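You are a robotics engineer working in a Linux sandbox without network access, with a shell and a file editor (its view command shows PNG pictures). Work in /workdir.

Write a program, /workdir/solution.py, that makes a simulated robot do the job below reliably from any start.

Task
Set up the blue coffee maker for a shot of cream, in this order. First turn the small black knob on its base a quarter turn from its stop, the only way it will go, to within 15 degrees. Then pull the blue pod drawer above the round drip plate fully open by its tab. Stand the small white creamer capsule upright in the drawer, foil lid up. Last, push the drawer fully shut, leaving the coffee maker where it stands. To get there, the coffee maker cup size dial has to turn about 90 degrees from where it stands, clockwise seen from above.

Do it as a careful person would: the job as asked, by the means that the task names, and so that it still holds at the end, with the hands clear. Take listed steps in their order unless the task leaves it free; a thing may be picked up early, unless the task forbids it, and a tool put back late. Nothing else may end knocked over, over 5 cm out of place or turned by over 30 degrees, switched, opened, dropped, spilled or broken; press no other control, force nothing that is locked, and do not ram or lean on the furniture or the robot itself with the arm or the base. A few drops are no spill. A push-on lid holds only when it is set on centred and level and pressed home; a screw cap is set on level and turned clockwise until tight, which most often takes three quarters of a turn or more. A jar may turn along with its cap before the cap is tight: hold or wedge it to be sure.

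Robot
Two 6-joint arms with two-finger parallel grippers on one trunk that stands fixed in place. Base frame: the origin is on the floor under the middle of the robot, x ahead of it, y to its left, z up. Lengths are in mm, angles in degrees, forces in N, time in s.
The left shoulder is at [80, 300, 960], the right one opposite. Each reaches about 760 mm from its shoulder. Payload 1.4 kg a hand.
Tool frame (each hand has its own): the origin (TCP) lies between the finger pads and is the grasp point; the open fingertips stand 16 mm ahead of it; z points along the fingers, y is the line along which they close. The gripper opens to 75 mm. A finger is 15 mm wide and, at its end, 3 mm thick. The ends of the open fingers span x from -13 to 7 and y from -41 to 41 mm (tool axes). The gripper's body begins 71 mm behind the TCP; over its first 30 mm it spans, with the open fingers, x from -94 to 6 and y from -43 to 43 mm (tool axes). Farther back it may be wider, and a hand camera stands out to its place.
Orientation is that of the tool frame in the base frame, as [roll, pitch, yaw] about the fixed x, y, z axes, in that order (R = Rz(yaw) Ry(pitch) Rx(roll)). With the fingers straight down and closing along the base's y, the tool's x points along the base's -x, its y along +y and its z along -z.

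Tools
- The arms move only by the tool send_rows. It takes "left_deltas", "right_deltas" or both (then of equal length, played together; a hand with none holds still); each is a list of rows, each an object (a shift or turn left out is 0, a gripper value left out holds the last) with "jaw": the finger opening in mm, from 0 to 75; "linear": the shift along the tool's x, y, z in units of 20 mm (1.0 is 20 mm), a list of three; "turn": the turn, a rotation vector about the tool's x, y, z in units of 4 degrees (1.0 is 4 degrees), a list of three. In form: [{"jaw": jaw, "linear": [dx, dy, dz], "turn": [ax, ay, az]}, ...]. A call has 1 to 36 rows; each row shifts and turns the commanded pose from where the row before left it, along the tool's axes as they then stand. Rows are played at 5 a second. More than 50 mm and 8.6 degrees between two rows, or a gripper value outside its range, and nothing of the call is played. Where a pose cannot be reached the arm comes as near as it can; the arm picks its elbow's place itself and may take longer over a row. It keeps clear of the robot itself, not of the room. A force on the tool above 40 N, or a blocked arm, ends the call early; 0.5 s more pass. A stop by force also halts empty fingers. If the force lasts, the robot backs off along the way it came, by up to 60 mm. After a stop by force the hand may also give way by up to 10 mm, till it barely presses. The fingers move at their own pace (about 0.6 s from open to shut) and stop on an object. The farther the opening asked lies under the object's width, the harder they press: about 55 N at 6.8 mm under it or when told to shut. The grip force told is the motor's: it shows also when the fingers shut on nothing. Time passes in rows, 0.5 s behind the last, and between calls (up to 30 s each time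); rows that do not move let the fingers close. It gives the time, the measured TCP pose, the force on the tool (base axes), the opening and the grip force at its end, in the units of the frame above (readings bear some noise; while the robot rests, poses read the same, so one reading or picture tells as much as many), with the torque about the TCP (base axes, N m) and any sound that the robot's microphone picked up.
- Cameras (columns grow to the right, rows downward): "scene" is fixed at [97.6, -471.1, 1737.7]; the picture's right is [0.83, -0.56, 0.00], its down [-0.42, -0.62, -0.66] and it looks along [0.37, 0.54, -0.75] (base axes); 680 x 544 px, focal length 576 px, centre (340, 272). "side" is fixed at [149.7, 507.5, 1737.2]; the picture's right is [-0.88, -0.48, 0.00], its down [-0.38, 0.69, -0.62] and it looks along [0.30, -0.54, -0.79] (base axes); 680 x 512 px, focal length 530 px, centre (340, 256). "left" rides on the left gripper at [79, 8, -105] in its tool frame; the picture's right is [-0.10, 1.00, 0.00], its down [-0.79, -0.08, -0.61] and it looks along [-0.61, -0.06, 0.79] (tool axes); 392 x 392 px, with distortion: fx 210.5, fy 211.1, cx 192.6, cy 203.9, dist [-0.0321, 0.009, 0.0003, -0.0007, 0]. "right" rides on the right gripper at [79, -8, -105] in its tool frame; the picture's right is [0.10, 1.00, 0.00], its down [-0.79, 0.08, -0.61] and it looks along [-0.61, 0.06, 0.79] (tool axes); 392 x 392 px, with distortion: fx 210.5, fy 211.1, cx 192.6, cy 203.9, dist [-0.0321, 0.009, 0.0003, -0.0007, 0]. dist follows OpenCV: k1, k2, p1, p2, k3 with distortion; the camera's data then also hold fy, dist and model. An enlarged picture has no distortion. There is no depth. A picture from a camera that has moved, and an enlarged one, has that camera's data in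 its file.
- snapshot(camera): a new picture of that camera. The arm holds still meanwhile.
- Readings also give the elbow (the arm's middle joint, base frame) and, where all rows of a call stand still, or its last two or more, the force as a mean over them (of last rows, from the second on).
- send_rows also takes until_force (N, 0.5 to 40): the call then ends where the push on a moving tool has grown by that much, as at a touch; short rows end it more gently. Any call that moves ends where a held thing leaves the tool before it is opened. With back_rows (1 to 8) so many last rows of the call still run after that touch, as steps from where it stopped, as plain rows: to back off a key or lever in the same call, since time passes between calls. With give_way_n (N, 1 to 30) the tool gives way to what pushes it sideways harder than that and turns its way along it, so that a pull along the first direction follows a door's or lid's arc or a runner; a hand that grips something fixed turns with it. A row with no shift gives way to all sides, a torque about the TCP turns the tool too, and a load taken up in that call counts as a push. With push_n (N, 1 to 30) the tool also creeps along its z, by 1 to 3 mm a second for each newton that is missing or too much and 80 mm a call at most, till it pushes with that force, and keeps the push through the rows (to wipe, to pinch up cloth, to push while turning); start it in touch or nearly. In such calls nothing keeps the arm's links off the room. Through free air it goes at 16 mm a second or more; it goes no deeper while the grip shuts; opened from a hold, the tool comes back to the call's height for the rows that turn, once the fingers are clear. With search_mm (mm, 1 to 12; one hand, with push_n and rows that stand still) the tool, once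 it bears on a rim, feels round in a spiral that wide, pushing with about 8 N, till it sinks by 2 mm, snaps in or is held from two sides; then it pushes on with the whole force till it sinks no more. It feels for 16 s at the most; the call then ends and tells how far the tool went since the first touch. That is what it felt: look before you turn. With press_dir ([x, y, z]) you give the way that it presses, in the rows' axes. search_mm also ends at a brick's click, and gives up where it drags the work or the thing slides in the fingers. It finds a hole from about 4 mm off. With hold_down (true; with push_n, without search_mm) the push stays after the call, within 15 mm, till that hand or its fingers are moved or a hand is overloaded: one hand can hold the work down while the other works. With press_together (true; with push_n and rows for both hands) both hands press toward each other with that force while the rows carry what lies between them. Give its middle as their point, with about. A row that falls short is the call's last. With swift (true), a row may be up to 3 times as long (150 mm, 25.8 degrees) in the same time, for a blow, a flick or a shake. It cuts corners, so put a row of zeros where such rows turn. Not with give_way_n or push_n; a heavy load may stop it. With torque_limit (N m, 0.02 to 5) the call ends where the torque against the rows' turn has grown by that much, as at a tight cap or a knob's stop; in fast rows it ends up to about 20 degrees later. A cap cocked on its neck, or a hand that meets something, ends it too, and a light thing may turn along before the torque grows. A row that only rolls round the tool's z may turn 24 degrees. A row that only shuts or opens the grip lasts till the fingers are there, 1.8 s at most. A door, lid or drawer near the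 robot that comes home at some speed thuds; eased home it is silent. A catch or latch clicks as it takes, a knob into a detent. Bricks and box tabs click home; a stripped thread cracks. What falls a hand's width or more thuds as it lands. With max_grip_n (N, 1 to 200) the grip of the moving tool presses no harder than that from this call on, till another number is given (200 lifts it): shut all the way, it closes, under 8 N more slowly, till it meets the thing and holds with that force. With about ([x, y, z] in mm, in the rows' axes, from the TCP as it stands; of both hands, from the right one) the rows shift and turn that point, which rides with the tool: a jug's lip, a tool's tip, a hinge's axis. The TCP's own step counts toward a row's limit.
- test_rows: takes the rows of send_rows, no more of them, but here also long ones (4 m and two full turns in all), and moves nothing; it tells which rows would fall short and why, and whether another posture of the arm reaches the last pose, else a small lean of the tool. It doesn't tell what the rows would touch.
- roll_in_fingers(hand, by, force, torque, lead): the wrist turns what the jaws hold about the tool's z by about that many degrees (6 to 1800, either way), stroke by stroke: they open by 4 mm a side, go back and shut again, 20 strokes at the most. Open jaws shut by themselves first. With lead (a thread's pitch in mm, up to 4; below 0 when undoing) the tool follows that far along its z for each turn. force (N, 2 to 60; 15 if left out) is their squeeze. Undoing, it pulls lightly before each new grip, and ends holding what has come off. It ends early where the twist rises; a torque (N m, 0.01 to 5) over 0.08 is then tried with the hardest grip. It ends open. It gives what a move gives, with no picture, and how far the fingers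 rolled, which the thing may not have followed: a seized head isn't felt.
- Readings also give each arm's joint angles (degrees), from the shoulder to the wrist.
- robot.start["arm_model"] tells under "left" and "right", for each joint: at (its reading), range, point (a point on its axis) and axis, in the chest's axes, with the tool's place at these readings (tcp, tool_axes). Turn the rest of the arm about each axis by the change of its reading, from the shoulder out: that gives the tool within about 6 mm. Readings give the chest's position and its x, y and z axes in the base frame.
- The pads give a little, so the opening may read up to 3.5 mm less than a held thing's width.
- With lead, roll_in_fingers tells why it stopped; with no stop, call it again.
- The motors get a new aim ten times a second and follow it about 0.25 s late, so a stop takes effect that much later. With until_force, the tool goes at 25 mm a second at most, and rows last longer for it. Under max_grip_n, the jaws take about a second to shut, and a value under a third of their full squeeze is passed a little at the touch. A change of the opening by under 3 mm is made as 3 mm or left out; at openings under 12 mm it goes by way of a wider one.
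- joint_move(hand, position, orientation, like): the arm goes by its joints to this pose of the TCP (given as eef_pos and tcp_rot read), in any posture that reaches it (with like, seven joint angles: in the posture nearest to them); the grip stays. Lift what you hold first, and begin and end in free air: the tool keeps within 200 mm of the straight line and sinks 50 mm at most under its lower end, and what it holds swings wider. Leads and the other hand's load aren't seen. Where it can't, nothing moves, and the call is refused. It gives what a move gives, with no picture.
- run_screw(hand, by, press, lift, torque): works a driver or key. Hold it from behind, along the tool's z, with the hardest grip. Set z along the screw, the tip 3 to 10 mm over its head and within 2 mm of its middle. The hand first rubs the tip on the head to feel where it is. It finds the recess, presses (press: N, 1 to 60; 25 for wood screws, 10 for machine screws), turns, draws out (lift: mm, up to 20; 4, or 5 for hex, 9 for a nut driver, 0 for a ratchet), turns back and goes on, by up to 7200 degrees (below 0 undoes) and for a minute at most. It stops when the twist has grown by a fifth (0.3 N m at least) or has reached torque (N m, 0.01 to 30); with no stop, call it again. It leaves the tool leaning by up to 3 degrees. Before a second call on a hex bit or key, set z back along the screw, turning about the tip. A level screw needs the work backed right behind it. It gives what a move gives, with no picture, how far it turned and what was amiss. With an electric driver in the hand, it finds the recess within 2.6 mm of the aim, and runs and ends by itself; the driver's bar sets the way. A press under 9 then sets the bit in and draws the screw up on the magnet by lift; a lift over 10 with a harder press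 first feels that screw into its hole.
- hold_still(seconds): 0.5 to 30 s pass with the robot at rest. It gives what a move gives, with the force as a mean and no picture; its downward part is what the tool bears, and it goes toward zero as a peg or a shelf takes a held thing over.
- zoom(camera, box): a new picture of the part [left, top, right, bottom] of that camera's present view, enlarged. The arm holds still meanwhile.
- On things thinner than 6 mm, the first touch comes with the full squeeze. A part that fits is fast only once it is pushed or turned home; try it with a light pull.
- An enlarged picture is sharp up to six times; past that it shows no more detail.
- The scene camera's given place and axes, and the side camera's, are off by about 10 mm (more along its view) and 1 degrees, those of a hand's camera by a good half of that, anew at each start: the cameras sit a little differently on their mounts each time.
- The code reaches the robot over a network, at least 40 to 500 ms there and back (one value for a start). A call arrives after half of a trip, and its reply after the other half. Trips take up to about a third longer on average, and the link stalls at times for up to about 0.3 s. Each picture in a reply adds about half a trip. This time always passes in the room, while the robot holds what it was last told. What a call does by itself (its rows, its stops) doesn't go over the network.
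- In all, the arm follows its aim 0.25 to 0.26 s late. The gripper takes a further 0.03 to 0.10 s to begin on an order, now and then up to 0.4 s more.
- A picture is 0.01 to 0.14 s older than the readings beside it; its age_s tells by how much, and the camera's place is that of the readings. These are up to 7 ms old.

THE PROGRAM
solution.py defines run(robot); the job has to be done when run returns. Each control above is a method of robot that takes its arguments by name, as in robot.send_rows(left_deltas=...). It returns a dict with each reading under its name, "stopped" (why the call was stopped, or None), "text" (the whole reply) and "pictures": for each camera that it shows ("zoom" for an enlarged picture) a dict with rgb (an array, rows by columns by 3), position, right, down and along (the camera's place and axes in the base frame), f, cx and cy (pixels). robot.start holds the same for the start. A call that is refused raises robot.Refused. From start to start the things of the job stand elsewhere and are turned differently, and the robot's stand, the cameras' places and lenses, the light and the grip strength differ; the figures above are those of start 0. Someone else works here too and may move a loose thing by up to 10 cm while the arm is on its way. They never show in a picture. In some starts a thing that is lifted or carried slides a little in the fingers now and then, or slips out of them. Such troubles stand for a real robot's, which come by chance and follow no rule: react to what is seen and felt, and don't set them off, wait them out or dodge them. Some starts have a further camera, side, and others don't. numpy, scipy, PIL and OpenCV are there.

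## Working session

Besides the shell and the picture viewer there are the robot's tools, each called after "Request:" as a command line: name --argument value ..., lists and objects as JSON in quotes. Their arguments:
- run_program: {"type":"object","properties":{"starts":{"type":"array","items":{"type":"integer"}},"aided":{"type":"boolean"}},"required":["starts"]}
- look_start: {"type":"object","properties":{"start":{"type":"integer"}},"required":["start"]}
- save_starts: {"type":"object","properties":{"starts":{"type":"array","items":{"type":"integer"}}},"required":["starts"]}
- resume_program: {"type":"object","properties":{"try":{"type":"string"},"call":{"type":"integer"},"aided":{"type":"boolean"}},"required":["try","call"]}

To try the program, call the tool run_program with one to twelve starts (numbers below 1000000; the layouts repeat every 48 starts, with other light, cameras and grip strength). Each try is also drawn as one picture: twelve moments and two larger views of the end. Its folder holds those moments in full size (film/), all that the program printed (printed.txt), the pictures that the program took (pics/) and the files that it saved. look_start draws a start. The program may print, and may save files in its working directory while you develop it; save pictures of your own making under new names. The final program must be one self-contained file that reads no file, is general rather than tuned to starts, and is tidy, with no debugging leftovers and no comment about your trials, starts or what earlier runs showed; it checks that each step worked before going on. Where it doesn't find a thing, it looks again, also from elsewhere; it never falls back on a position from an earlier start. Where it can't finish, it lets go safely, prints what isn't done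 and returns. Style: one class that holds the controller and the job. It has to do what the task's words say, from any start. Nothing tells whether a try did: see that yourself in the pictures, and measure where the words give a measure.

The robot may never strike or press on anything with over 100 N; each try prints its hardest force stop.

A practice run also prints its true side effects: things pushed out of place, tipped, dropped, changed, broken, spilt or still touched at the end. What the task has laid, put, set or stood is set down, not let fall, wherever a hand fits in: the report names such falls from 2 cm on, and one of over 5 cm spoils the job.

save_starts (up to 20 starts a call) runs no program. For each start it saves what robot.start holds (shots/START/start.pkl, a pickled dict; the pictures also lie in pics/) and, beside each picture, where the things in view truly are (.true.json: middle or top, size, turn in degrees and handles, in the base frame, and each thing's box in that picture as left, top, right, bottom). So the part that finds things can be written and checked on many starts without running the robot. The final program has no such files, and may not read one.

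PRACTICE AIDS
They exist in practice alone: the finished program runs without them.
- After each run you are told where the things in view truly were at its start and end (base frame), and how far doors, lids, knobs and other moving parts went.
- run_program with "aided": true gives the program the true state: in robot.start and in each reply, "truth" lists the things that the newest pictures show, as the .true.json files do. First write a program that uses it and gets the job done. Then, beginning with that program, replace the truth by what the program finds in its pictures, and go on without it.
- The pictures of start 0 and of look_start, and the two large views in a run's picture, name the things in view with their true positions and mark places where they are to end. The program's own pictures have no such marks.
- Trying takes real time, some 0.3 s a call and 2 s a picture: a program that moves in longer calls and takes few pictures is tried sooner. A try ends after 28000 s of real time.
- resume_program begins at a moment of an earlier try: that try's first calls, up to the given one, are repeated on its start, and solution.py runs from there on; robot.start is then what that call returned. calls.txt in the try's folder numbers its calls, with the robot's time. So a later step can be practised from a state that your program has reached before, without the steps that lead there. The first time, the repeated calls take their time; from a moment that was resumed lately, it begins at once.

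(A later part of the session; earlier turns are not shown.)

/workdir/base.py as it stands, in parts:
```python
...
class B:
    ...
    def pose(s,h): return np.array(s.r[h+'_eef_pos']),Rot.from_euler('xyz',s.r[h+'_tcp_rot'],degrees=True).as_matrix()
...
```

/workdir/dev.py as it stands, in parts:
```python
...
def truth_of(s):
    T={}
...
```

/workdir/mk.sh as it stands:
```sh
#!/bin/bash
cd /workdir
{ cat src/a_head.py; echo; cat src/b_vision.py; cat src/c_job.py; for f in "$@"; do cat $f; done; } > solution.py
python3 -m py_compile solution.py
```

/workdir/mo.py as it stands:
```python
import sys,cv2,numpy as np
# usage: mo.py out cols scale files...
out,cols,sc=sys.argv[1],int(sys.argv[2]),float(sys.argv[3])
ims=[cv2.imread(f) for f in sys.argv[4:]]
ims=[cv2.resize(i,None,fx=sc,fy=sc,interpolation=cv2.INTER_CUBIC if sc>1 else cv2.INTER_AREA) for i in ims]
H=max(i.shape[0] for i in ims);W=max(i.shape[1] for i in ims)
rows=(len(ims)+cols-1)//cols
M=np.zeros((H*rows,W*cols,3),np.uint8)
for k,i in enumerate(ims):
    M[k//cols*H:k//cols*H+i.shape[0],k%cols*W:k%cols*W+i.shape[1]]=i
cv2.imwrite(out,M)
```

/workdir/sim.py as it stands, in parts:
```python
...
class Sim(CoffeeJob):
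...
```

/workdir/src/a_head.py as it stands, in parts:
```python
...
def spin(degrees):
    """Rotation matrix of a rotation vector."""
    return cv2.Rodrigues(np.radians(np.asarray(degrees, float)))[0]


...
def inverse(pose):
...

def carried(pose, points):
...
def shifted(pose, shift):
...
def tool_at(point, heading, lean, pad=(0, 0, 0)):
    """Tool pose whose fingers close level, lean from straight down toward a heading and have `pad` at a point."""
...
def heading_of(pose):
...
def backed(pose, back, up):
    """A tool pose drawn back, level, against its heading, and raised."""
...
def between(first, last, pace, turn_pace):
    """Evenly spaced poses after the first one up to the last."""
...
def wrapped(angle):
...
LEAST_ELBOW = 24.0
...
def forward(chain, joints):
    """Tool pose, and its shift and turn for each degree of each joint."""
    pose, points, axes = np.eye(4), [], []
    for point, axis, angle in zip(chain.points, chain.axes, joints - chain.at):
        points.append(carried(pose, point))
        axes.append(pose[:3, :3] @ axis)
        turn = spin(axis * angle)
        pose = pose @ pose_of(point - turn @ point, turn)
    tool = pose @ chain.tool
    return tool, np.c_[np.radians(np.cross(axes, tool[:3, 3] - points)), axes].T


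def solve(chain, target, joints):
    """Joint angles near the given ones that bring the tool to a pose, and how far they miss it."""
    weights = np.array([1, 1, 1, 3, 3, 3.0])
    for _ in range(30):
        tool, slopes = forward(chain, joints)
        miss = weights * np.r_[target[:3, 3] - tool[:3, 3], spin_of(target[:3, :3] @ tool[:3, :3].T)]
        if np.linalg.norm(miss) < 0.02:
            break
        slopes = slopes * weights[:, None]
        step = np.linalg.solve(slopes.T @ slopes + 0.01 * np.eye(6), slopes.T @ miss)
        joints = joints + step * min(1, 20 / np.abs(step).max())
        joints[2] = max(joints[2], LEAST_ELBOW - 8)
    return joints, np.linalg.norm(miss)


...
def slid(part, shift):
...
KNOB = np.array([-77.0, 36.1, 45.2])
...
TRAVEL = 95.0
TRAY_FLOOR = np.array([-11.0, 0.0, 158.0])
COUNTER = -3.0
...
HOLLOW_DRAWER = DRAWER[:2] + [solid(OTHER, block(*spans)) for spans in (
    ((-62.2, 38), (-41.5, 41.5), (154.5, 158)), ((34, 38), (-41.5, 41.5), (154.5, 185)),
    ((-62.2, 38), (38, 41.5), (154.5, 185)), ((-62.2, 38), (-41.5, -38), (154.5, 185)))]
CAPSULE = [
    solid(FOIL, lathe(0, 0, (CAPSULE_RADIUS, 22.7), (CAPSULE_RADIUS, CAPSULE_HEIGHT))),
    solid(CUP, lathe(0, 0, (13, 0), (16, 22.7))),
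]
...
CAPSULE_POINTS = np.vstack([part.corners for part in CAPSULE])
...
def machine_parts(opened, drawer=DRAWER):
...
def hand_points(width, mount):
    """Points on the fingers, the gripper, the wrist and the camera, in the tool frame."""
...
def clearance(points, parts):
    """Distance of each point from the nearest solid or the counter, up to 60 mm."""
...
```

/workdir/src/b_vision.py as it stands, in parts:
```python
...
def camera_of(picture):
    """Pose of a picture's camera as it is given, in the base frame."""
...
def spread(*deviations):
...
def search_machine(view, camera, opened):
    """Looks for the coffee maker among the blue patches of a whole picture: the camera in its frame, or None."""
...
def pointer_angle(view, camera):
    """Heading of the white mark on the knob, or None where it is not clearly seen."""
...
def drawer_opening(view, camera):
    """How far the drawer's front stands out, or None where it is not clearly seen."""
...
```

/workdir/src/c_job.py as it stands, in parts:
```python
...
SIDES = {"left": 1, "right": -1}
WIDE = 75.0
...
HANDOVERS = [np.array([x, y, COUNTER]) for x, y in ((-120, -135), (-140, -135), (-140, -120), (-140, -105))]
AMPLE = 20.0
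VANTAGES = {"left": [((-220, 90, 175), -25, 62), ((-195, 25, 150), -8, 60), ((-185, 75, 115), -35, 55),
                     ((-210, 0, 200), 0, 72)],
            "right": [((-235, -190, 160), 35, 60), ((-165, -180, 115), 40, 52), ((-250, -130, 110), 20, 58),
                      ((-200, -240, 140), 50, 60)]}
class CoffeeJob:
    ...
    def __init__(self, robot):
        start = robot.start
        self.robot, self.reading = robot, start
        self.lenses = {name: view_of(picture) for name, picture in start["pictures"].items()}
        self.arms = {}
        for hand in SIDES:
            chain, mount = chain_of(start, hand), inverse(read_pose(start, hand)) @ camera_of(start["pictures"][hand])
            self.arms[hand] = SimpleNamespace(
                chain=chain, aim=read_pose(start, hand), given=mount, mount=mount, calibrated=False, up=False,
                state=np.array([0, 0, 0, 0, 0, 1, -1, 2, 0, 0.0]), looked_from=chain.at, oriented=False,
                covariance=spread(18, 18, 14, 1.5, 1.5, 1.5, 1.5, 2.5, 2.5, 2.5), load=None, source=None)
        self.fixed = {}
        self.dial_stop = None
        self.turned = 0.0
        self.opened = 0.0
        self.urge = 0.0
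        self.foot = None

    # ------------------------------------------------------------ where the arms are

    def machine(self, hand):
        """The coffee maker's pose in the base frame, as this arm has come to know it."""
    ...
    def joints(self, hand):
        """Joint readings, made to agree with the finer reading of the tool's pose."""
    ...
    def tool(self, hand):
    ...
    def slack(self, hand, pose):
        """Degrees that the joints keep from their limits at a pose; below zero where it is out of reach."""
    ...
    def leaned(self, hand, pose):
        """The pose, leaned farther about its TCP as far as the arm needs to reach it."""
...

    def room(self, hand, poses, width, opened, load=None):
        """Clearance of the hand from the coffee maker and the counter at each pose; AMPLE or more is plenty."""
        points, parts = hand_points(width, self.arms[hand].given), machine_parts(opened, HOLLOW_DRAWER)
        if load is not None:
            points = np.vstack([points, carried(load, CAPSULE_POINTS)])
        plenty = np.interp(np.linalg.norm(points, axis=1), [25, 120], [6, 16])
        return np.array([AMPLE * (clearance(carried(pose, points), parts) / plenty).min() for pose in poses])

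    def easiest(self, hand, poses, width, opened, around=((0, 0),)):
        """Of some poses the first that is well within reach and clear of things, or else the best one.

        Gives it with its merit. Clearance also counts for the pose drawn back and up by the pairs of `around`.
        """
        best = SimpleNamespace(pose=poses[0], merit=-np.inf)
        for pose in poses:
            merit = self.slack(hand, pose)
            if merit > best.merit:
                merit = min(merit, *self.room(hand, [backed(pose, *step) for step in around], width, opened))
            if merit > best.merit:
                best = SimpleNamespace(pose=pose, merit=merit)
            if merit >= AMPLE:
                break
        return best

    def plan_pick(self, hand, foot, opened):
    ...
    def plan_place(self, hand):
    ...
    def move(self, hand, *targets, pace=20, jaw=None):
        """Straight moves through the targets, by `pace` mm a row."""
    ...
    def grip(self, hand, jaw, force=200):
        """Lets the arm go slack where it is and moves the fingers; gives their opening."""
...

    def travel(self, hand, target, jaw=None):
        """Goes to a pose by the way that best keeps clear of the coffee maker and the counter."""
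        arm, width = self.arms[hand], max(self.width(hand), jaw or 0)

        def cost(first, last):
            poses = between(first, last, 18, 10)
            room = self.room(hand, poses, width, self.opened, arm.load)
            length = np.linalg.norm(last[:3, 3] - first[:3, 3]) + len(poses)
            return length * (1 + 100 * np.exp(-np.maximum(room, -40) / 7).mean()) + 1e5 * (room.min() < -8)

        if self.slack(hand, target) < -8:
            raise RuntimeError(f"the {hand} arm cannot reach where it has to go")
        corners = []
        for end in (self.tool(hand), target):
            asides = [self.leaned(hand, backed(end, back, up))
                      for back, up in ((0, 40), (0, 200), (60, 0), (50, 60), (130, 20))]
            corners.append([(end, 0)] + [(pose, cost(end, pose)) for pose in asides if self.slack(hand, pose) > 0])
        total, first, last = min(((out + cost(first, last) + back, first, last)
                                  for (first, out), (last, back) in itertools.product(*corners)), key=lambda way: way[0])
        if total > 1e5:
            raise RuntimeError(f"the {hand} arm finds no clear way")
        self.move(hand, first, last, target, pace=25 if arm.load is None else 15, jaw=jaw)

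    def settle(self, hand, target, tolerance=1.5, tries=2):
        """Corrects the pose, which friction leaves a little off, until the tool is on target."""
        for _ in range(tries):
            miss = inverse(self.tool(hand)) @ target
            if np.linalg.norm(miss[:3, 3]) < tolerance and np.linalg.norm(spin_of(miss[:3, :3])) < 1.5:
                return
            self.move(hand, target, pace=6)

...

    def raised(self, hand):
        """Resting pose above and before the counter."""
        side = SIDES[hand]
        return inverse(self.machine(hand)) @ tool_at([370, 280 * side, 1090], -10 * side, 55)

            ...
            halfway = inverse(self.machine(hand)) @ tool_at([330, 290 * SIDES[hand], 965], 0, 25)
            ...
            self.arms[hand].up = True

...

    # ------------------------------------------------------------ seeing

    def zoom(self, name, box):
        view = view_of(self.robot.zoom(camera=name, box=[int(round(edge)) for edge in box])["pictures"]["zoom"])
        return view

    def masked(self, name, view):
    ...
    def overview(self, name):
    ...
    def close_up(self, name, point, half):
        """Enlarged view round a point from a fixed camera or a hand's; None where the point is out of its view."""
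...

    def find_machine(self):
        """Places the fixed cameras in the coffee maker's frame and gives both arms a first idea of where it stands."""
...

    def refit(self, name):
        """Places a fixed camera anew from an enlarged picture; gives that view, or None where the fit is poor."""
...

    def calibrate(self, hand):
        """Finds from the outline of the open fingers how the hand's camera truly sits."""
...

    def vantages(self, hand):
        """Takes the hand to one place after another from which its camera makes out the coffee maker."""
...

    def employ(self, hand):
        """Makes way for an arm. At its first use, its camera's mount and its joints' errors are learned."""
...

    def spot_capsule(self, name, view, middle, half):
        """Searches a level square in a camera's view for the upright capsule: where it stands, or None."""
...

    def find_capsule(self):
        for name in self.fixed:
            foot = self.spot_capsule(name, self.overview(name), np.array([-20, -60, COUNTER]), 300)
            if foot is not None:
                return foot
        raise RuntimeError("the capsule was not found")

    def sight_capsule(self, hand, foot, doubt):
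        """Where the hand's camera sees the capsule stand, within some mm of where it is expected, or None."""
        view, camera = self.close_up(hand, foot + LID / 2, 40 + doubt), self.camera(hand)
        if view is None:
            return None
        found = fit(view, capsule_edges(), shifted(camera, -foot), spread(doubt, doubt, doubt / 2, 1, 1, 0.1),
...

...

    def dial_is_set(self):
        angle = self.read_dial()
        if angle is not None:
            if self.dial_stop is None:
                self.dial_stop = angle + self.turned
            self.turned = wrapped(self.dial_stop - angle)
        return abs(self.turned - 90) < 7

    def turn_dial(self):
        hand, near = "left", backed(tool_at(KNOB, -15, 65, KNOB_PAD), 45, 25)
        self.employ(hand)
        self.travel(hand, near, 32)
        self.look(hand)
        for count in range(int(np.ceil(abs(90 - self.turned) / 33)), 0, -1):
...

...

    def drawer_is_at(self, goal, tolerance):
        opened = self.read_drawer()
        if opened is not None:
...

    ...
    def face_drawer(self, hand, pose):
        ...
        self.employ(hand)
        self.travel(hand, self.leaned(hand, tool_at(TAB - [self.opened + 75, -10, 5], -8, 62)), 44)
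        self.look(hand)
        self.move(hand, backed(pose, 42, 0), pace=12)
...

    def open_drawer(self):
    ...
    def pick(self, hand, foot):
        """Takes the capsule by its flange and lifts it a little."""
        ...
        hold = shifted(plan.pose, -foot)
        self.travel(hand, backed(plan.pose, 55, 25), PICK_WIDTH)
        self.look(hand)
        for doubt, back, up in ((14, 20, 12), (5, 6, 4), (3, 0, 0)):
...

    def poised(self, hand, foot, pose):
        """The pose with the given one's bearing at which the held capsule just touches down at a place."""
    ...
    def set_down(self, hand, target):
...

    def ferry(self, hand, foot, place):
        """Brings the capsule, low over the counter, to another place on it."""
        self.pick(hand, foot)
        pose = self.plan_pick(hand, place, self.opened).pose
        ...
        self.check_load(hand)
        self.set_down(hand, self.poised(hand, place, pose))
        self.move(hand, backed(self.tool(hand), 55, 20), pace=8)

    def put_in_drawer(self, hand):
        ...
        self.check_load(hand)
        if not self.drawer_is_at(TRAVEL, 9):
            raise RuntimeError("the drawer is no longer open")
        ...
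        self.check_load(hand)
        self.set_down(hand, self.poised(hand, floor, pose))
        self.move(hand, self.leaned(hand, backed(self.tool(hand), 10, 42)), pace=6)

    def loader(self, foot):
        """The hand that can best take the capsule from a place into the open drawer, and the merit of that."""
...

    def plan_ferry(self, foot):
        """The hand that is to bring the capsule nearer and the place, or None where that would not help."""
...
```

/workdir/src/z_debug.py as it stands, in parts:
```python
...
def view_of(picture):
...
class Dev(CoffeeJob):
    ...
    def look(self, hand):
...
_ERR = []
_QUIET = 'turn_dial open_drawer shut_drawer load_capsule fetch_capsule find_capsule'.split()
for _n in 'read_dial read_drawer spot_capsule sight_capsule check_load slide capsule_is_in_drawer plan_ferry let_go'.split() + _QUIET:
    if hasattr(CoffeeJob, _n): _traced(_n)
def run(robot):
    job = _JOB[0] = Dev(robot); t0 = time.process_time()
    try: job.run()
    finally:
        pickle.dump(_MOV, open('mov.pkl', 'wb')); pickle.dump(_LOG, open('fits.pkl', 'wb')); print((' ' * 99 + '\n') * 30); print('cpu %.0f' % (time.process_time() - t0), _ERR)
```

```bash
cd /workdir; ls runs/010_start22/pics | tr '\n' ' '; python3 - <<'E'
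import cv2,glob
for f in sorted(glob.glob('/workdir/runs/010_start22/pics/*zoom.png'))[8:24]: print(f[-12:],cv2.imread(f).shape,end='; ')
E
python3 mo.py /tmp/m.png 3 0.7 runs/010_start22/fit01{0,1,2,3}.jpg runs/010_start22/pics/000_scene.png runs/010_start22/pics/000_side.png
```

```text
000_left.json 000_left.png 000_right.json 000_right.png 000_scene.json 000_scene.png 000_side.json 000_side.png 001_zoom.json 001_zoom.png 002_zoom.json 002_zoom.png 004_zoom.json 004_zoom.png 008_zoom.json 008_zoom.png 009_zoom.json 009_zoom.png 011_zoom.json 011_zoom.png 014_zoom.json 014_zoom.png 016_zoom.json 016_zoom.png 029_zoom.json 029_zoom.png 039_zoom.json 039_zoom.png 051_zoom.json 051_zoom.png 052_zoom.json 052_zoom.png 053_zoom.json 053_zoom.png 054_zoom.json 054_zoom.png 055_zoom.json 055_zoom.png 056_zoom.json 056_zoom.png 057_zoom.json 057_zoom.png 058_zoom.json 058_zoom.png 059_zoom.json 059_zoom.png 060_zoom.json 060_zoom.png 062_zoom.json 062_zoom.png 063_zoom.json 063_zoom.png 064_zoom.json 064_zoom.png 065_zoom.json 065_zoom.png 066_zoom.json 066_zoom.png 067_zoom.json 067_zoom.png 068_zoom.json 068_zoom.png 069_zoom.json 069_zoom.png 070_zoom.json 070_zoom.png 071_zoom.json 071_zoom.png 073_zoom.json 073_zoom.png 074_zoom.json 074_zoom.png 075_zoom.json 075_zoom.png 076_zoom.json 076_zoom.png 077_zoom.json 077_zoom.png 078_zoom.json 078_zoom.png 079_zoom.json 079_zoom.png 080_zoom.json 080_zoom.png 081_zoom.json 081_zoom.png 083_zoom.json 083_zoom.png 084_zoom.json 084_zoom.png 085_zoom.json 085_zoom.png 086_zoom.json 086_zoom.png 087_zoom.json 087_zoom.png 088_zoom.json 088_zoom.png 089_zoom.json 089_zoom.png 090_zoom.json 090_zoom.png 091_zoom.json 091_zoom.png 093_zoom.json 093_zoom.png 094_zoom.json 094_zoom.png 095_zoom.json 095_zoom.png 096_zoom.json 096_zoom.png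 097_zoom.json 097_zoom.png 098_zoom.json 098_zoom.png 099_zoom.json 099_zoom.png 100_zoom.json 100_zoom.png 101_zoom.json 101_zoom.png 102_zoom.json 102_zoom.png 104_zoom.json 104_zoom.png 105_zoom.json 105_zoom.png 106_zoom.json 106_zoom.png 107_zoom.json 107_zoom.png 108_zoom.json 108_zoom.png 109_zoom.json 109_zoom.png 110_zoom.json 110_zoom.png 111_zoom.json 111_zoom.png 112_zoom.json 112_zoom.png 113_zoom.json 113_zoom.png 115_zoom.json 115_zoom.png 116_zoom.json 116_zoom.png 117_zoom.json 117_zoom.png 029_zoom.png (392, 392, 3); 039_zoom.png (392, 392, 3); 051_zoom.png (544, 680, 3); 052_zoom.png (544, 680, 3); 053_zoom.png (544, 680, 3); 054_zoom.png (544, 680, 3); 055_zoom.png (544, 680, 3); 056_zoom.png (544, 680, 3); 057_zoom.png (512, 680, 3); 058_zoom.png (512, 680, 3); 059_zoom.png (512, 680, 3); 060_zoom.png (512, 680, 3); 062_zoom.png (512, 680, 3); 063_zoom.png (544, 680, 3); 064_zoom.png (544, 680, 3); 065_zoom.png (544, 680, 3); 
```

View /tmp/m.png

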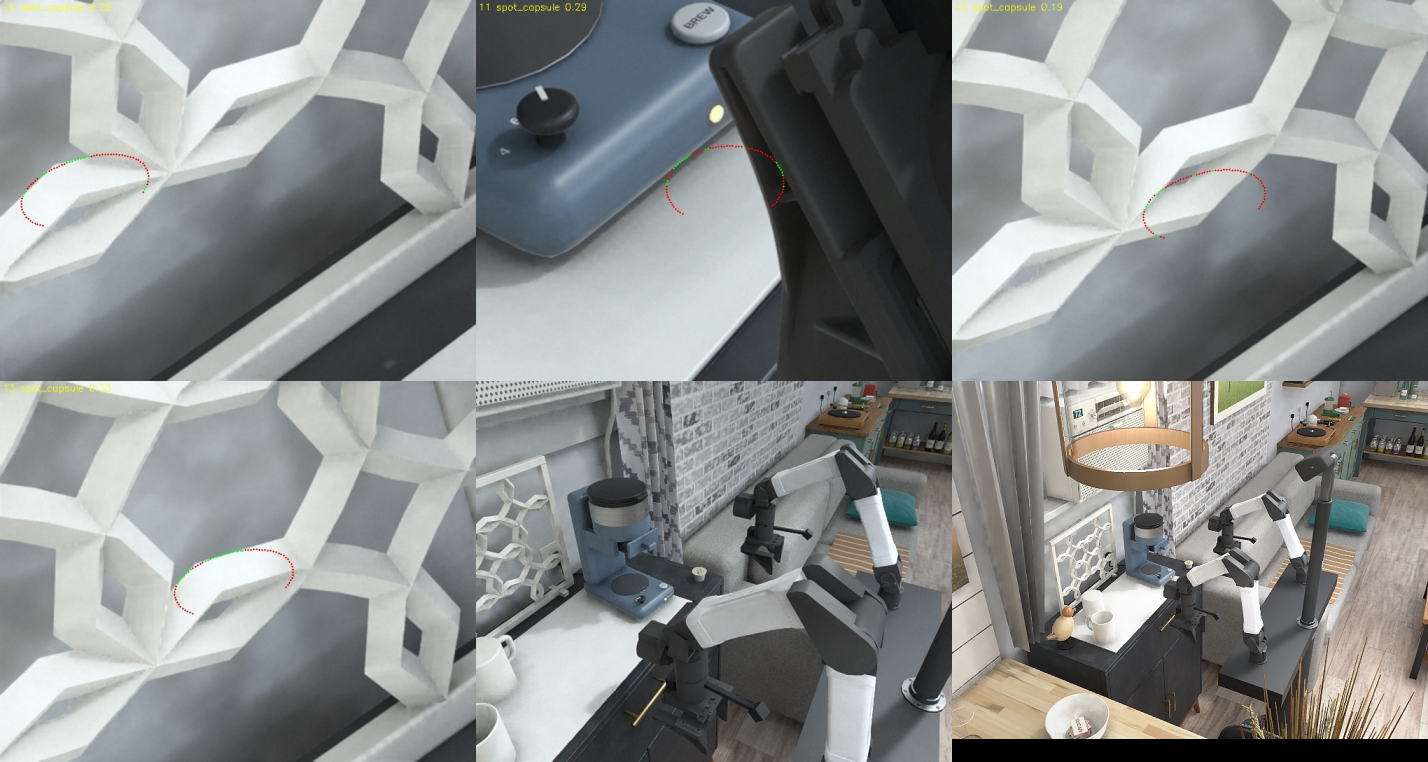

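```bash
cd /workdir; cat > t23.py <<'E'
exec(open('dev.py').read())
for n in range(40):
    st=pickle.load(open(f'shots/{n}/start.pkl','rb')); M,T=truth_of(n)
    print('%2d'%n,M[:2,3].round(),*['%s %s f%d'%(k,np.array(p['position']).round(),p['f']) for k,p in st['pictures'].items() if k not in('left','right')],'L',np.round(st['left_eef_pos']),'R',np.round(st['right_eef_pos']))
E
python3 t23.py | sed 's/\. / /g; s/\.\]/]/g; s/  */ /g'
```

```text
 0 [641 4] scene [ 98 -471 1738] f576 side [ 150 508 1737] f530 L [308 302 885] R [ 398 -300 884]
 1 [691 54] scene [ 244 603 1652] f568 side [ 256 -605 1652] f484 L [398 303 885] R [ 399 -301 884]
 2 [691 54] scene [-123 691 1863] f747 side [ 103 -838 1863] f700 L [397 301 886] R [ 398 -298 884]
 3 [641 4] scene [ -13 538 2090] f747 side [ 179 -538 1720] f526 L [303 299 888] R [ 396 -298 884]
 4 [641 4] scene [ 205 686 1563] f531 side [ 415 -727 1564] f703 L [306 300 884] R [ 394 -301 884]
 5 [691 54] scene [ 520 -662 1642] f747 side [ 20 453 1641] f540 L [398 300 886] R [ 396 -302 884]
 6 [641 54] scene [ 8 -521 1624] f551 side [-280 635 1829] f703 L [303 298 888] R [ 398 -299 884]
 7 [691 54] scene [ -76 639 1945] f747 side [ 241 -546 1704] f488 L [394 302 892] R [ 398 -299 884]
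 8 [691 4] scene [ 235 442 1785] f602 side [ 119 -514 1668] f498 L [398 298 885] R [ 394 -302 884]
 9 [691 4] scene [ -8 481 1581] f550 side [ 136 -384 1773] f703 L [397 298 885] R [ 399 -298 884]
10 [641 4] scene [ 32 558 1614] f530 side [-337 1049 2045] f703 L [305 301 885] R [ 394 -301 884]
11 [741 4] scene [ 58 -491 1616] f520 side [ 82 469 1661] f507 L [397 300 885] R [ 397 -297 884]
12 [691 4] scene [ -70 544 2015] f747 side [ 118 -400 1754] f703 L [398 302 886] R [ 398 -300 884]
13 [641 4] scene [ -33 -1006 2275] f747 side [ 73 450 1740] f703 L [307 302 885] R [ 398 -302 884]
14 [691 54] scene [ 174 537 1677] f577 side [ 129 -508 1677] f485 L [398 298 886] R [ 397 -299 884]
15 [741 4] scene [ 140 -589 2094] f747 side [ 163 605 2094] f703 L [398 303 885] R [ 398 -303 885]
16 [741 104] scene [ 40 576 2052] f747 side [ 241 -643 2093] f689 L [399 302 885] R [ 397 -298 884]
17 [641 4] scene [ -68 -625 2004] f747 side [ 521 -731 1544] f703 L [302 302 890] R [ 394 -298 884]
18 [641 4] scene [ 146 -531 1716] f563 side [-189 828 1711] f703 L [306 301 885] R [ 396 -300 884]
19 [691 54] scene [ 116 515 1660] f572 side [-230 978 2138] f703 L [398 297 885] R [ 395 -299 884]
20 [691 104] scene [ 215 655 1565] f560 side [ 242 -666 1566] f473 L [399 301 886] R [ 397 -303 884]
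21 [641 4] scene [-210 799 1726] f747 side [ -22 -925 1726] f703 L [302 300 888] R [ 398 -301 885]
22 [641 104] scene [ 129 673 1529] f543 side [-349 1664 2122] f703 L [307 300 885] R [ 398 -300 885]
23 [641 54] scene [ 70 605 2093] f747 side [ 159 -411 1813] f703 L [307 302 885] R [ 398 -302 884]
24 [641 4] scene [ 13 731 1973] f747 side [ 93 -480 1726] f536 L [307 302 885] R [ 398 -298 884]
25 [741 54] scene [ 156 368 1788] f747 side [ 180 -395 1787] f491 L [393 300 891] R [ 397 -301 884]
26 [741 54] scene [ 421 -686 1617] f747 side [ 158 576 1614] f512 L [399 299 885] R [ 396 -300 884]
27 [691 54] scene [ 147 489 1706] f587 side [ 184 -516 1707] f488 L [397 301 886] R [ 398 -301 884]
28 [691 -46] scene [ 301 -444 1806] f614 side [ 328 455 1808] f703 L [396 301 888] R [ 398 -299 884]
29 [641 4] scene [ -58 -716 1942] f747 side [-174 994 2213] f703 L [306 301 885] R [ 398 -300 884]
30 [641 104] scene [ 45 378 1768] f747 side [ 474 -557 1768] f703 L [306 300 885] R [ 398 -300 885]
31 [641 104] scene [ -3 341 1760] f747 side [ 18 -580 2085] f703 L [306 302 885] R [ 398 -303 884]
32 [741 54] scene [ 106 -555 1595] f505 side [ 178 -1284 2009] f703 L [398 298 885] R [ 398 -300 884]
33 [691 54] scene [ -82 577 1983] f747 side [ 319 -466 1799] f703 L [397 300 885] R [ 397 -300 884]
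34 [691 54] scene [ 278 -622 1640] f514 side [-340 -927 2101] f703 L [398 299 886] R [ 398 -301 885]
35 [691 54] scene [ 190 -559 1668] f511 side [ -66 712 1893] f703 L [396 303 886] R [ 398 -301 884]
36 [691 104] scene [ 126 -524 1664] f497 side [ 44 328 1748] f703 L [397 301 886] R [ 397 -303 884]
37 [691 4] scene [ 231 455 1773] f595 side [ 182 -426 1774] f703 L [400 297 885] R [ 399 -301 884]
38 [641 54] scene [ 97 -628 1577] f535 side [ 88 462 1739] f550 L [307 300 885] R [ 397 -303 884]
39 [741 54] scene [ 547 598 1738] f747 side [ 166 -946 1764] f696 L [399 304 886] R [ 397 -302 884]
```

```bash
cd /workdir; cat > /tmp/p.py <<'E'
exec(open('sim.py').read())
import cProfile,pstats
s=Sim(11); cProfile.run('s.plan_ferry(s.cup)','/tmp/prof'); pstats.Stats('/tmp/prof').sort_stats('cumtime').print_stats(14)
E
python3 /tmp/p.py | tail -22 | cut -c1-130
```

```text
         4978611 function calls (4978603 primitive calls) in 12.225 seconds

   Ordered by: cumulative time
   List reduced from 138 to 14 due to restriction <14>

   ncalls  tottime  percall  cumtime  percall filename:lineno(function)
        1    0.000    0.000   12.225   12.225 {built-in method builtins.exec}
        1    0.000    0.000   12.225   12.225 <string>:1(<module>)
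        1    0.000    0.000   12.225   12.225 <string>:556(plan_ferry)
       26    0.009    0.000   12.120    0.466 <string>:112(easiest)
        5    0.001    0.000   10.622    2.124 <string>:551(loader)
      611    0.010    0.000   10.379    0.017 <string>:89(slack)
      611    0.447    0.001   10.317    0.017 <string>:117(solve)
    13419    1.490    0.000    7.256    0.001 <string>:105(forward)
       10    0.001    0.000    6.215    0.621 <string>:135(plan_place)
       16    0.001    0.000    6.010    0.376 <string>:128(plan_pick)
    82901    0.199    0.000    3.244    0.000 <string>:19(spin)
    82901    3.019    0.000    3.019    0.000 {Rodrigues}
    13419    0.548    0.000    1.764    0.000 <string>:24(spin_of)
      282    0.008    0.000    1.656    0.006 <string>:104(room)
```

```bash
cd /workdir; python3 - <<'E'
s=open('src/a_head.py').read()
s=s.replace('''    """Rotation matrix of a rotation vector."""
    return cv2.Rodrigues(np.radians(np.asarray(degrees, float)))[0]''','''    """Rotation matrix of a rotation vector, or of each of several."""
    return Rotation.from_rotvec(np.asarray(degrees, float), degrees=True).as_matrix()''')
s=s.replace('''    for point, axis, angle in zip(chain.points, chain.axes, joints - chain.at):
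        points.append(carried(pose, point))
        axes.append(pose[:3, :3] @ axis)
        turn = spin(axis * angle)
''','''    for point, axis, turn in zip(chain.points, chain.axes, spin(chain.axes * (joints - chain.at)[:, None])):
        points.append(carried(pose, point))
        axes.append(pose[:3, :3] @ axis)
''')
s=s.replace('''        joints = joints + step * min(1, 20 / np.abs(step).max())
        joints[2] = max(joints[2], LEAST_ELBOW - 8)
''','''        before, joints = joints, joints + step * min(1, 20 / np.abs(step).max())
        joints[2] = max(joints[2], LEAST_ELBOW - 8)
        if np.abs(joints - before).max() < 0.002:
            break
''')
open('src/a_head.py','w').write(s)
E
python3 /tmp/p.py | tail -22 | cut -c1-130 | head -14
```

```text
         4628225 function calls (4628217 primitive calls) in 7.693 seconds

   Ordered by: cumulative time
   List reduced from 137 to 14 due to restriction <14>

   ncalls  tottime  percall  cumtime  percall filename:lineno(function)
        1    0.000    0.000    7.693    7.693 {built-in method builtins.exec}
        1    0.000    0.000    7.693    7.693 <string>:1(<module>)
        1    0.000    0.000    7.693    7.693 <string>:556(plan_ferry)
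       26    0.009    0.000    7.654    0.294 <string>:112(easiest)
        5    0.000    0.000    6.702    1.340 <string>:551(loader)
      611    0.009    0.000    5.896    0.010 <string>:89(slack)
      611    0.453    0.001    5.856    0.010 <string>:116(solve)
       10    0.001    0.000    3.931    0.393 <string>:135(plan_place)
```

```bash
cd /workdir; python3 - <<'E'
s=open('src/c_job.py').read()
def rep(a,b,n=1):
    global s
    assert s.count(a)>=1,a
    s=s.replace(a,b)
def cut(a,b,new):
    global s
    i=s.index(a); j=s.index(b,i); s=s[:i]+new+s[j:]
rep('''        self.fixed = {}
        self.dial_stop = None''','''        self.fixed, self.anchors = {}, {}
        self.dial_stop = None''')
rep('''        self.foot = None

''','''        self.foot = None
        self.errand = None
        self.placed = False

''')
cut("    def room(","    def easiest",'''    def room(self, hand, poses, width, parts, load=None):
        """Clearance of the hand from some solids and the counter at each pose; AMPLE or more is plenty."""
        points = hand_points(width, self.arms[hand].given)
        if load is not None:
            points = np.vstack([points, carried(load, CAPSULE_POINTS)])
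        plenty = np.interp(np.linalg.norm(points, axis=1), [25, 120], [6, 16])
        return np.array([AMPLE * (clearance(carried(pose, points), parts) / plenty).min() for pose in poses])

''')
rep("best = SimpleNamespace(pose=poses[0], merit=-np.inf)","best, parts = SimpleNamespace(pose=poses[0], merit=-np.inf), machine_parts(opened, HOLLOW_DRAWER)")
rep("for step in around], width, opened))","for step in around], width, parts))")
cut("    def travel(","    def settle",'''    def travel(self, hand, target, jaw=None):
        """Goes to a pose by the way that best keeps clear of the coffee maker, the capsule and the counter."""
        self.rise(hand)
        arm, width = self.arms[hand], max(self.width(hand), jaw or 0)
        parts = machine_parts(self.opened, HOLLOW_DRAWER)
        if arm.load is None and self.foot is not None:
            parts += [slid(part, self.foot) for part in CAPSULE]

        def cost(first, last):
            poses = between(first, last, 18, 10)
            risk = np.exp(-np.maximum(self.room(hand, poses, width, parts, arm.load), -40) / 7).mean()
            return (np.linalg.norm(last[:3, 3] - first[:3, 3]) + len(poses)) * (1 + 100 * risk)

        if self.slack(hand, target) < -8 or self.room(hand, [target], width, parts, arm.load)[0] < -5:
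            raise RuntimeError(f"the {hand} arm cannot get to where it is needed")
        corners = []
        for end in (self.tool(hand), target):
            asides = [self.leaned(hand, backed(end, back, up))
                      for back, up in ((0, 40), (0, 200), (60, 0), (50, 60), (130, 20))]
            corners.append([(end, 0)] + [(pose, cost(end, pose)) for pose in asides if self.slack(hand, pose) > 0])
        ways = [(out + cost(first, last) + back, first, last) for (first, out), (last, back) in itertools.product(*corners)]
        _, first, last = min(ways, key=lambda way: way[0])
        self.move(hand, first, last, target, pace=25 if arm.load is None else 15, jaw=jaw)

''')
cut("    def raised(","    # ------------------------------------------------------------ seeing",'''    def stairs(self, hand):
        """Poses from the arm's place at the start, below the counter's top, to one above and before the counter."""
        arm, side = self.arms[hand], SIDES[hand]
        poses = (forward(arm.chain, arm.chain.at + arm.state[4:])[0], tool_at([330, 290 * side, 965], 0, 25),
                 tool_at([370, 280 * side, 1090], -10 * side, 55))
        return [inverse(self.machine(hand)) @ pose for pose in poses]

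    def rise(self, hand):
        """Raises a parked arm, after parking the other one."""
        if not self.arms[hand].up:
            for other in SIDES:
                self.park(other)
            self.move(hand, *self.stairs(hand)[1:], pace=25)
            self.arms[hand].up = True

    def park(self, hand):
        """Takes an arm back to where it started, clear of the work and of the fixed cameras' views."""
        if self.arms[hand].up:
            home, halfway, raised = self.stairs(hand)
            self.travel(hand, raised, WIDE)
            self.arms[hand].up = False
            self.move(hand, halfway, home, pace=25)

''')
rep('''        view = view_of(self.robot.zoom(camera=name, box=[int(round(edge)) for edge in box])["pictures"]["zoom"])
        return view
''','''        return view_of(self.robot.zoom(camera=name, box=[int(round(edge)) for edge in box])["pictures"]["zoom"])
''')
cut("    def find_machine(","    def refit",'''    def survey(self):
        """Places the fixed cameras anew in the coffee maker's frame. Where it has moved, tells the arms and says so."""
        for name, picture in self.robot.start["pictures"].items():
            if name not in SIDES and (name not in self.fixed or self.refit(name) is None):
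                camera = search_machine(self.overview(name), camera_of(picture), self.opened)
                if camera is not None:
                    self.fixed[name] = camera
                    self.refit(name)
        shifts = [anchor @ inverse(self.fixed[name]) for name, anchor in self.anchors.items()]
        shift = np.mean([[*pose[:2, 3], heading_of(pose)] for pose in shifts] or [np.zeros(3)], axis=0)
        moved = np.linalg.norm(shift * [1, 1, 2.5]) > 10
        if moved:
            for hand, arm in self.arms.items():
                arm.state[:4] = np.r_[carried(self.machine(hand), [*shift[:2], 0]), arm.state[3] + shift[2]]
                arm.covariance, arm.oriented = arm.covariance + spread(10, 10, 1, 2, *np.zeros(6)), False
        self.anchors = dict(self.fixed) if moved else {**self.fixed, **self.anchors}
        return moved

    def find_machine(self):
        """Gives both arms a first idea of where the coffee maker stands, from the fixed cameras or else a hand's."""
        self.survey()
        places = [camera_of(self.robot.start["pictures"][name]) @ inverse(self.fixed[name]) for name in self.fixed]
        for hand in SIDES:
            if not places:
                self.move(hand, *self.stairs(hand)[1:], pace=25)
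                camera = search_machine(self.overview(hand), self.camera(hand), self.opened)
                places += [] if camera is None else [self.camera(hand) @ inverse(camera)]
                self.move(hand, *self.stairs(hand)[1::-1], pace=25)
        if not places:
            raise RuntimeError("the coffee maker was not found")
        place = np.mean(places, axis=0)
        for arm in self.arms.values():
            arm.state[:4] = np.r_[place[:3, 3], heading_of(place)]

''')
cut("    def vantages(","    def spot_capsule",'''    def confirm(self, hand):
        """Looks before going close to the coffee maker; where it does not fit, makes sure that it has not moved."""
        if not self.look(hand) and self.survey():
            raise RuntimeError("the coffee maker has moved")

    def vantages(self, hand):
        """Takes the hand to one place after another from which its camera makes out the coffee maker."""
        for point, heading, lean in VANTAGES[hand]:
            pose = tool_at(point, heading, lean)
            self.travel(hand, self.leaned(hand, backed(pose, self.opened * (abs(point[1]) < 150), 0)), WIDE)
            if not self.arms[hand].calibrated:
                self.calibrate(hand)
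            if self.arms[hand].calibrated and self.look(hand):
                yield hand

    def orient(self, hand):
        """Before an arm's first work, learns its camera's mount and its joints' errors from two views."""
        if not self.arms[hand].oriented:
            if len(list(itertools.islice(self.vantages(hand), 2))) < 2:
                raise RuntimeError(f"the {hand} hand's camera did not make out the coffee maker")
            self.arms[hand].oriented = True

    def viewpoints(self):
        """Cameras to try in turn: the fixed ones, then each hand's from several places."""
        yield from list(self.fixed)
        for hand in ("right", "left"):
            yield from self.vantages(hand)

    def read_dial(self):
        """Headings of the knob's mark in those fixed cameras that show it."""
        views = {name: self.close_up(name, KNOB, 40) for name in self.fixed}
        angles = [view and pointer_angle(view, self.fixed[name]) for name, view in views.items()]
        return [angle for angle in angles if angle is not None]

    def read_drawer(self, cameras):
        """How far the drawer stands open in the first of some cameras that shows it, or None."""
        for name in cameras:
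            view = self.refit(name) if name in self.fixed else self.overview(name)
            opened = view and drawer_opening(view, self.camera(name))
            if opened is not None:
                return opened
        return None

''')
cut("    def find_capsule(","    def sight_capsule",'''    def find_capsule(self):
        """Notes where the capsule stands, in the open drawer or on the counter; None where no camera shows it."""
        floor = TRAY_FLOOR - [self.opened, 0, 0]
        for name in self.viewpoints():
            view = self.close_up(name, floor, 110) if self.placed else None
            self.foot = view and self.spot_capsule(name, view, floor, 33)
            if self.foot is None:
                self.foot = self.spot_capsule(name, self.overview(name), np.array([-20, -60, COUNTER]), 300)
            if self.foot is not None:
                return

''')
cut("    def dial_is_set(","    def turn_dial",'''    def dial_is_set(self):
        angles = self.read_dial()
        if angles:
            if self.dial_stop is None:
                self.dial_stop = angles[0] + self.turned
            self.turned = min((wrapped(self.dial_stop - angle) for angle in angles), key=lambda a: abs(a - self.turned))
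        return abs(self.turned - 90) < 7

''')
rep('''        self.employ(hand)
        self.travel(hand, near, 32)
        self.look(hand)''','''        self.orient(hand)
        self.travel(hand, near, 32)
        self.confirm(hand)''')
rep('''    def drawer_is_at(self, goal, tolerance):
        opened = self.read_drawer()''','''    def drawer_is_at(self, goal, tolerance, cameras=None):
        opened = self.read_drawer(cameras or self.viewpoints())''')
rep('''-8, 62)), 44)
        self.look(hand)''','''-8, 62)), 44)
        self.confirm(hand)''')
rep("self.employ(hand)","self.orient(hand)")
rep('''PICK_WIDTH)
        self.look(hand)''','''PICK_WIDTH)
        self.confirm(hand)''')
rep("if not self.drawer_is_at(TRAVEL, 9):","if not self.drawer_is_at(TRAVEL, 9, [*self.fixed, hand]):")
rep('''        self.set_down(hand, self.poised(hand, floor, pose))
''','''        self.set_down(hand, self.poised(hand, floor, pose))
        self.foot, self.placed = None, True
''')
rep('''        self.set_down(hand, self.poised(hand, place, pose))
''','''        self.set_down(hand, self.poised(hand, place, pose))
        self.foot = place
''')
cut("    def loader(","\ndef run(robot)",'''    def plan_errand(self):
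        """Which hand takes the capsule, and where to: None for the drawer, or a place on the counter nearer to it."""
        placing = {hand: 2 * self.plan_place(hand).merit for hand in SIDES}

        def loading(foot):
            merits = {hand: min(self.plan_pick(hand, foot, TRAVEL).merit, placing[hand], AMPLE) for hand in SIDES}
            return max(merits.items(), key=lambda item: item[1])

        hand, merit = loading(self.foot)
        errand, enough = SimpleNamespace(hand=hand, place=None), merit + 7
        if enough < AMPLE:
            hand = max(SIDES, key=lambda hand: self.plan_pick(hand, self.foot, self.opened).merit)
            for place in HANDOVERS:
                merit = min(loading(place)[1], self.plan_pick(hand, place, self.opened).merit)
                if merit > enough and np.linalg.norm(place - self.foot) > 12:
                    errand, enough = SimpleNamespace(hand=hand, place=place), merit + 3
        return errand

    def capsule_is_at_hand(self):
        self.find_capsule()
        if self.foot is None:
            raise RuntimeError("the capsule was not found")
        self.errand = self.plan_errand()
        return self.errand.place is None

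    def capsule_is_in_drawer(self):
        """Whether the capsule is seen in the drawer, or was set down there and is seen nowhere else."""
        self.find_capsule()
        if self.foot is None and not self.placed:
            raise RuntimeError("the capsule was not found")
        return self.foot is None or self.foot[2] > TRAY_FLOOR[2] - 10

    def load_capsule(self):
        self.placed = False
        if not self.drawer_is_at(TRAVEL, 8):
            return self.open_drawer()
        self.errand = self.plan_errand()
        if self.errand.place is not None:
            return self.ferry()
        self.pick(self.errand.hand, self.foot)
        self.put_in_drawer(self.errand.hand)

    # ------------------------------------------------------------ the whole

    def let_go(self):
        """Frees the hands wherever they are. A capsule that is still held is first set down where it came from."""
        for hand, arm in self.arms.items():
            if arm.load is not None and self.width(hand) > 24:
                self.travel(hand, shifted(arm.source, [0, 0, 16]))
                self.set_down(hand, arm.source)
            arm.load = None
            if self.reading[hand + "_gripper_force"] > 3:
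                self.grip(hand, min(self.width(hand) + 12, WIDE))

    def persist(self, is_done, act, tries):
        """Acts, and after any trouble starts afresh, until the pictures show that a step is done."""
        trouble, self.urge = "it did not come out right", 0
        for attempt in range(tries + 1):
            try:
                self.let_go()
                for hand in SIDES:
                    self.park(hand)
                self.survey()
                if is_done():
                    return
                if attempt < tries:
                    act()
            except (RuntimeError, self.robot.Refused) as error:
                trouble = error
        raise RuntimeError(trouble)

    def run(self):
        steps = [("turn the dial a quarter turn", self.dial_is_set, self.turn_dial, 4),
                 ("bring the capsule within reach", self.capsule_is_at_hand, self.ferry, 6),
                 ("open the drawer", lambda: self.drawer_is_at(TRAVEL, 4), self.open_drawer, 4),
                 ("stand the capsule in the drawer", self.capsule_is_in_drawer, self.load_capsule, 8),
                 ("shut the drawer", lambda: self.drawer_is_at(0, 1.5), self.shut_drawer, 4)]
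        try:
            self.find_machine()
            while steps:
                self.persist(*steps[0][1:])
                del steps[0]
        except (RuntimeError, self.robot.Refused) as error:
            print(f"Not done: {'; '.join(step[0] for step in steps)}. Reason: {error}.")
        for hand in SIDES:
            self.park(hand)

''')
rep('''    def ferry(self, hand, foot, place):
        """Brings the capsule, low over the counter, to another place on it."""
        self.pick(hand, foot)''','''    def ferry(self):
        """Brings the capsule, low over the counter, to another place on it."""
        hand, place = self.errand.hand, self.errand.place
        self.pick(hand, self.foot)''')
open('src/c_job.py','w').write(s)
s=open('src/z_debug.py').read()
s=s.replace("fetch_capsule find_capsule","ferry").replace("capsule_is_in_drawer plan_ferry let_go","capsule_is_in_drawer plan_errand survey").replace("(' ' * 99 + '\\n') * 30","(' ' * 1499 + '\\n') * 2")
open('src/z_debug.py','w').write(s)
E
./mk.sh src/z_debug.py
```

```text
(no output)
```

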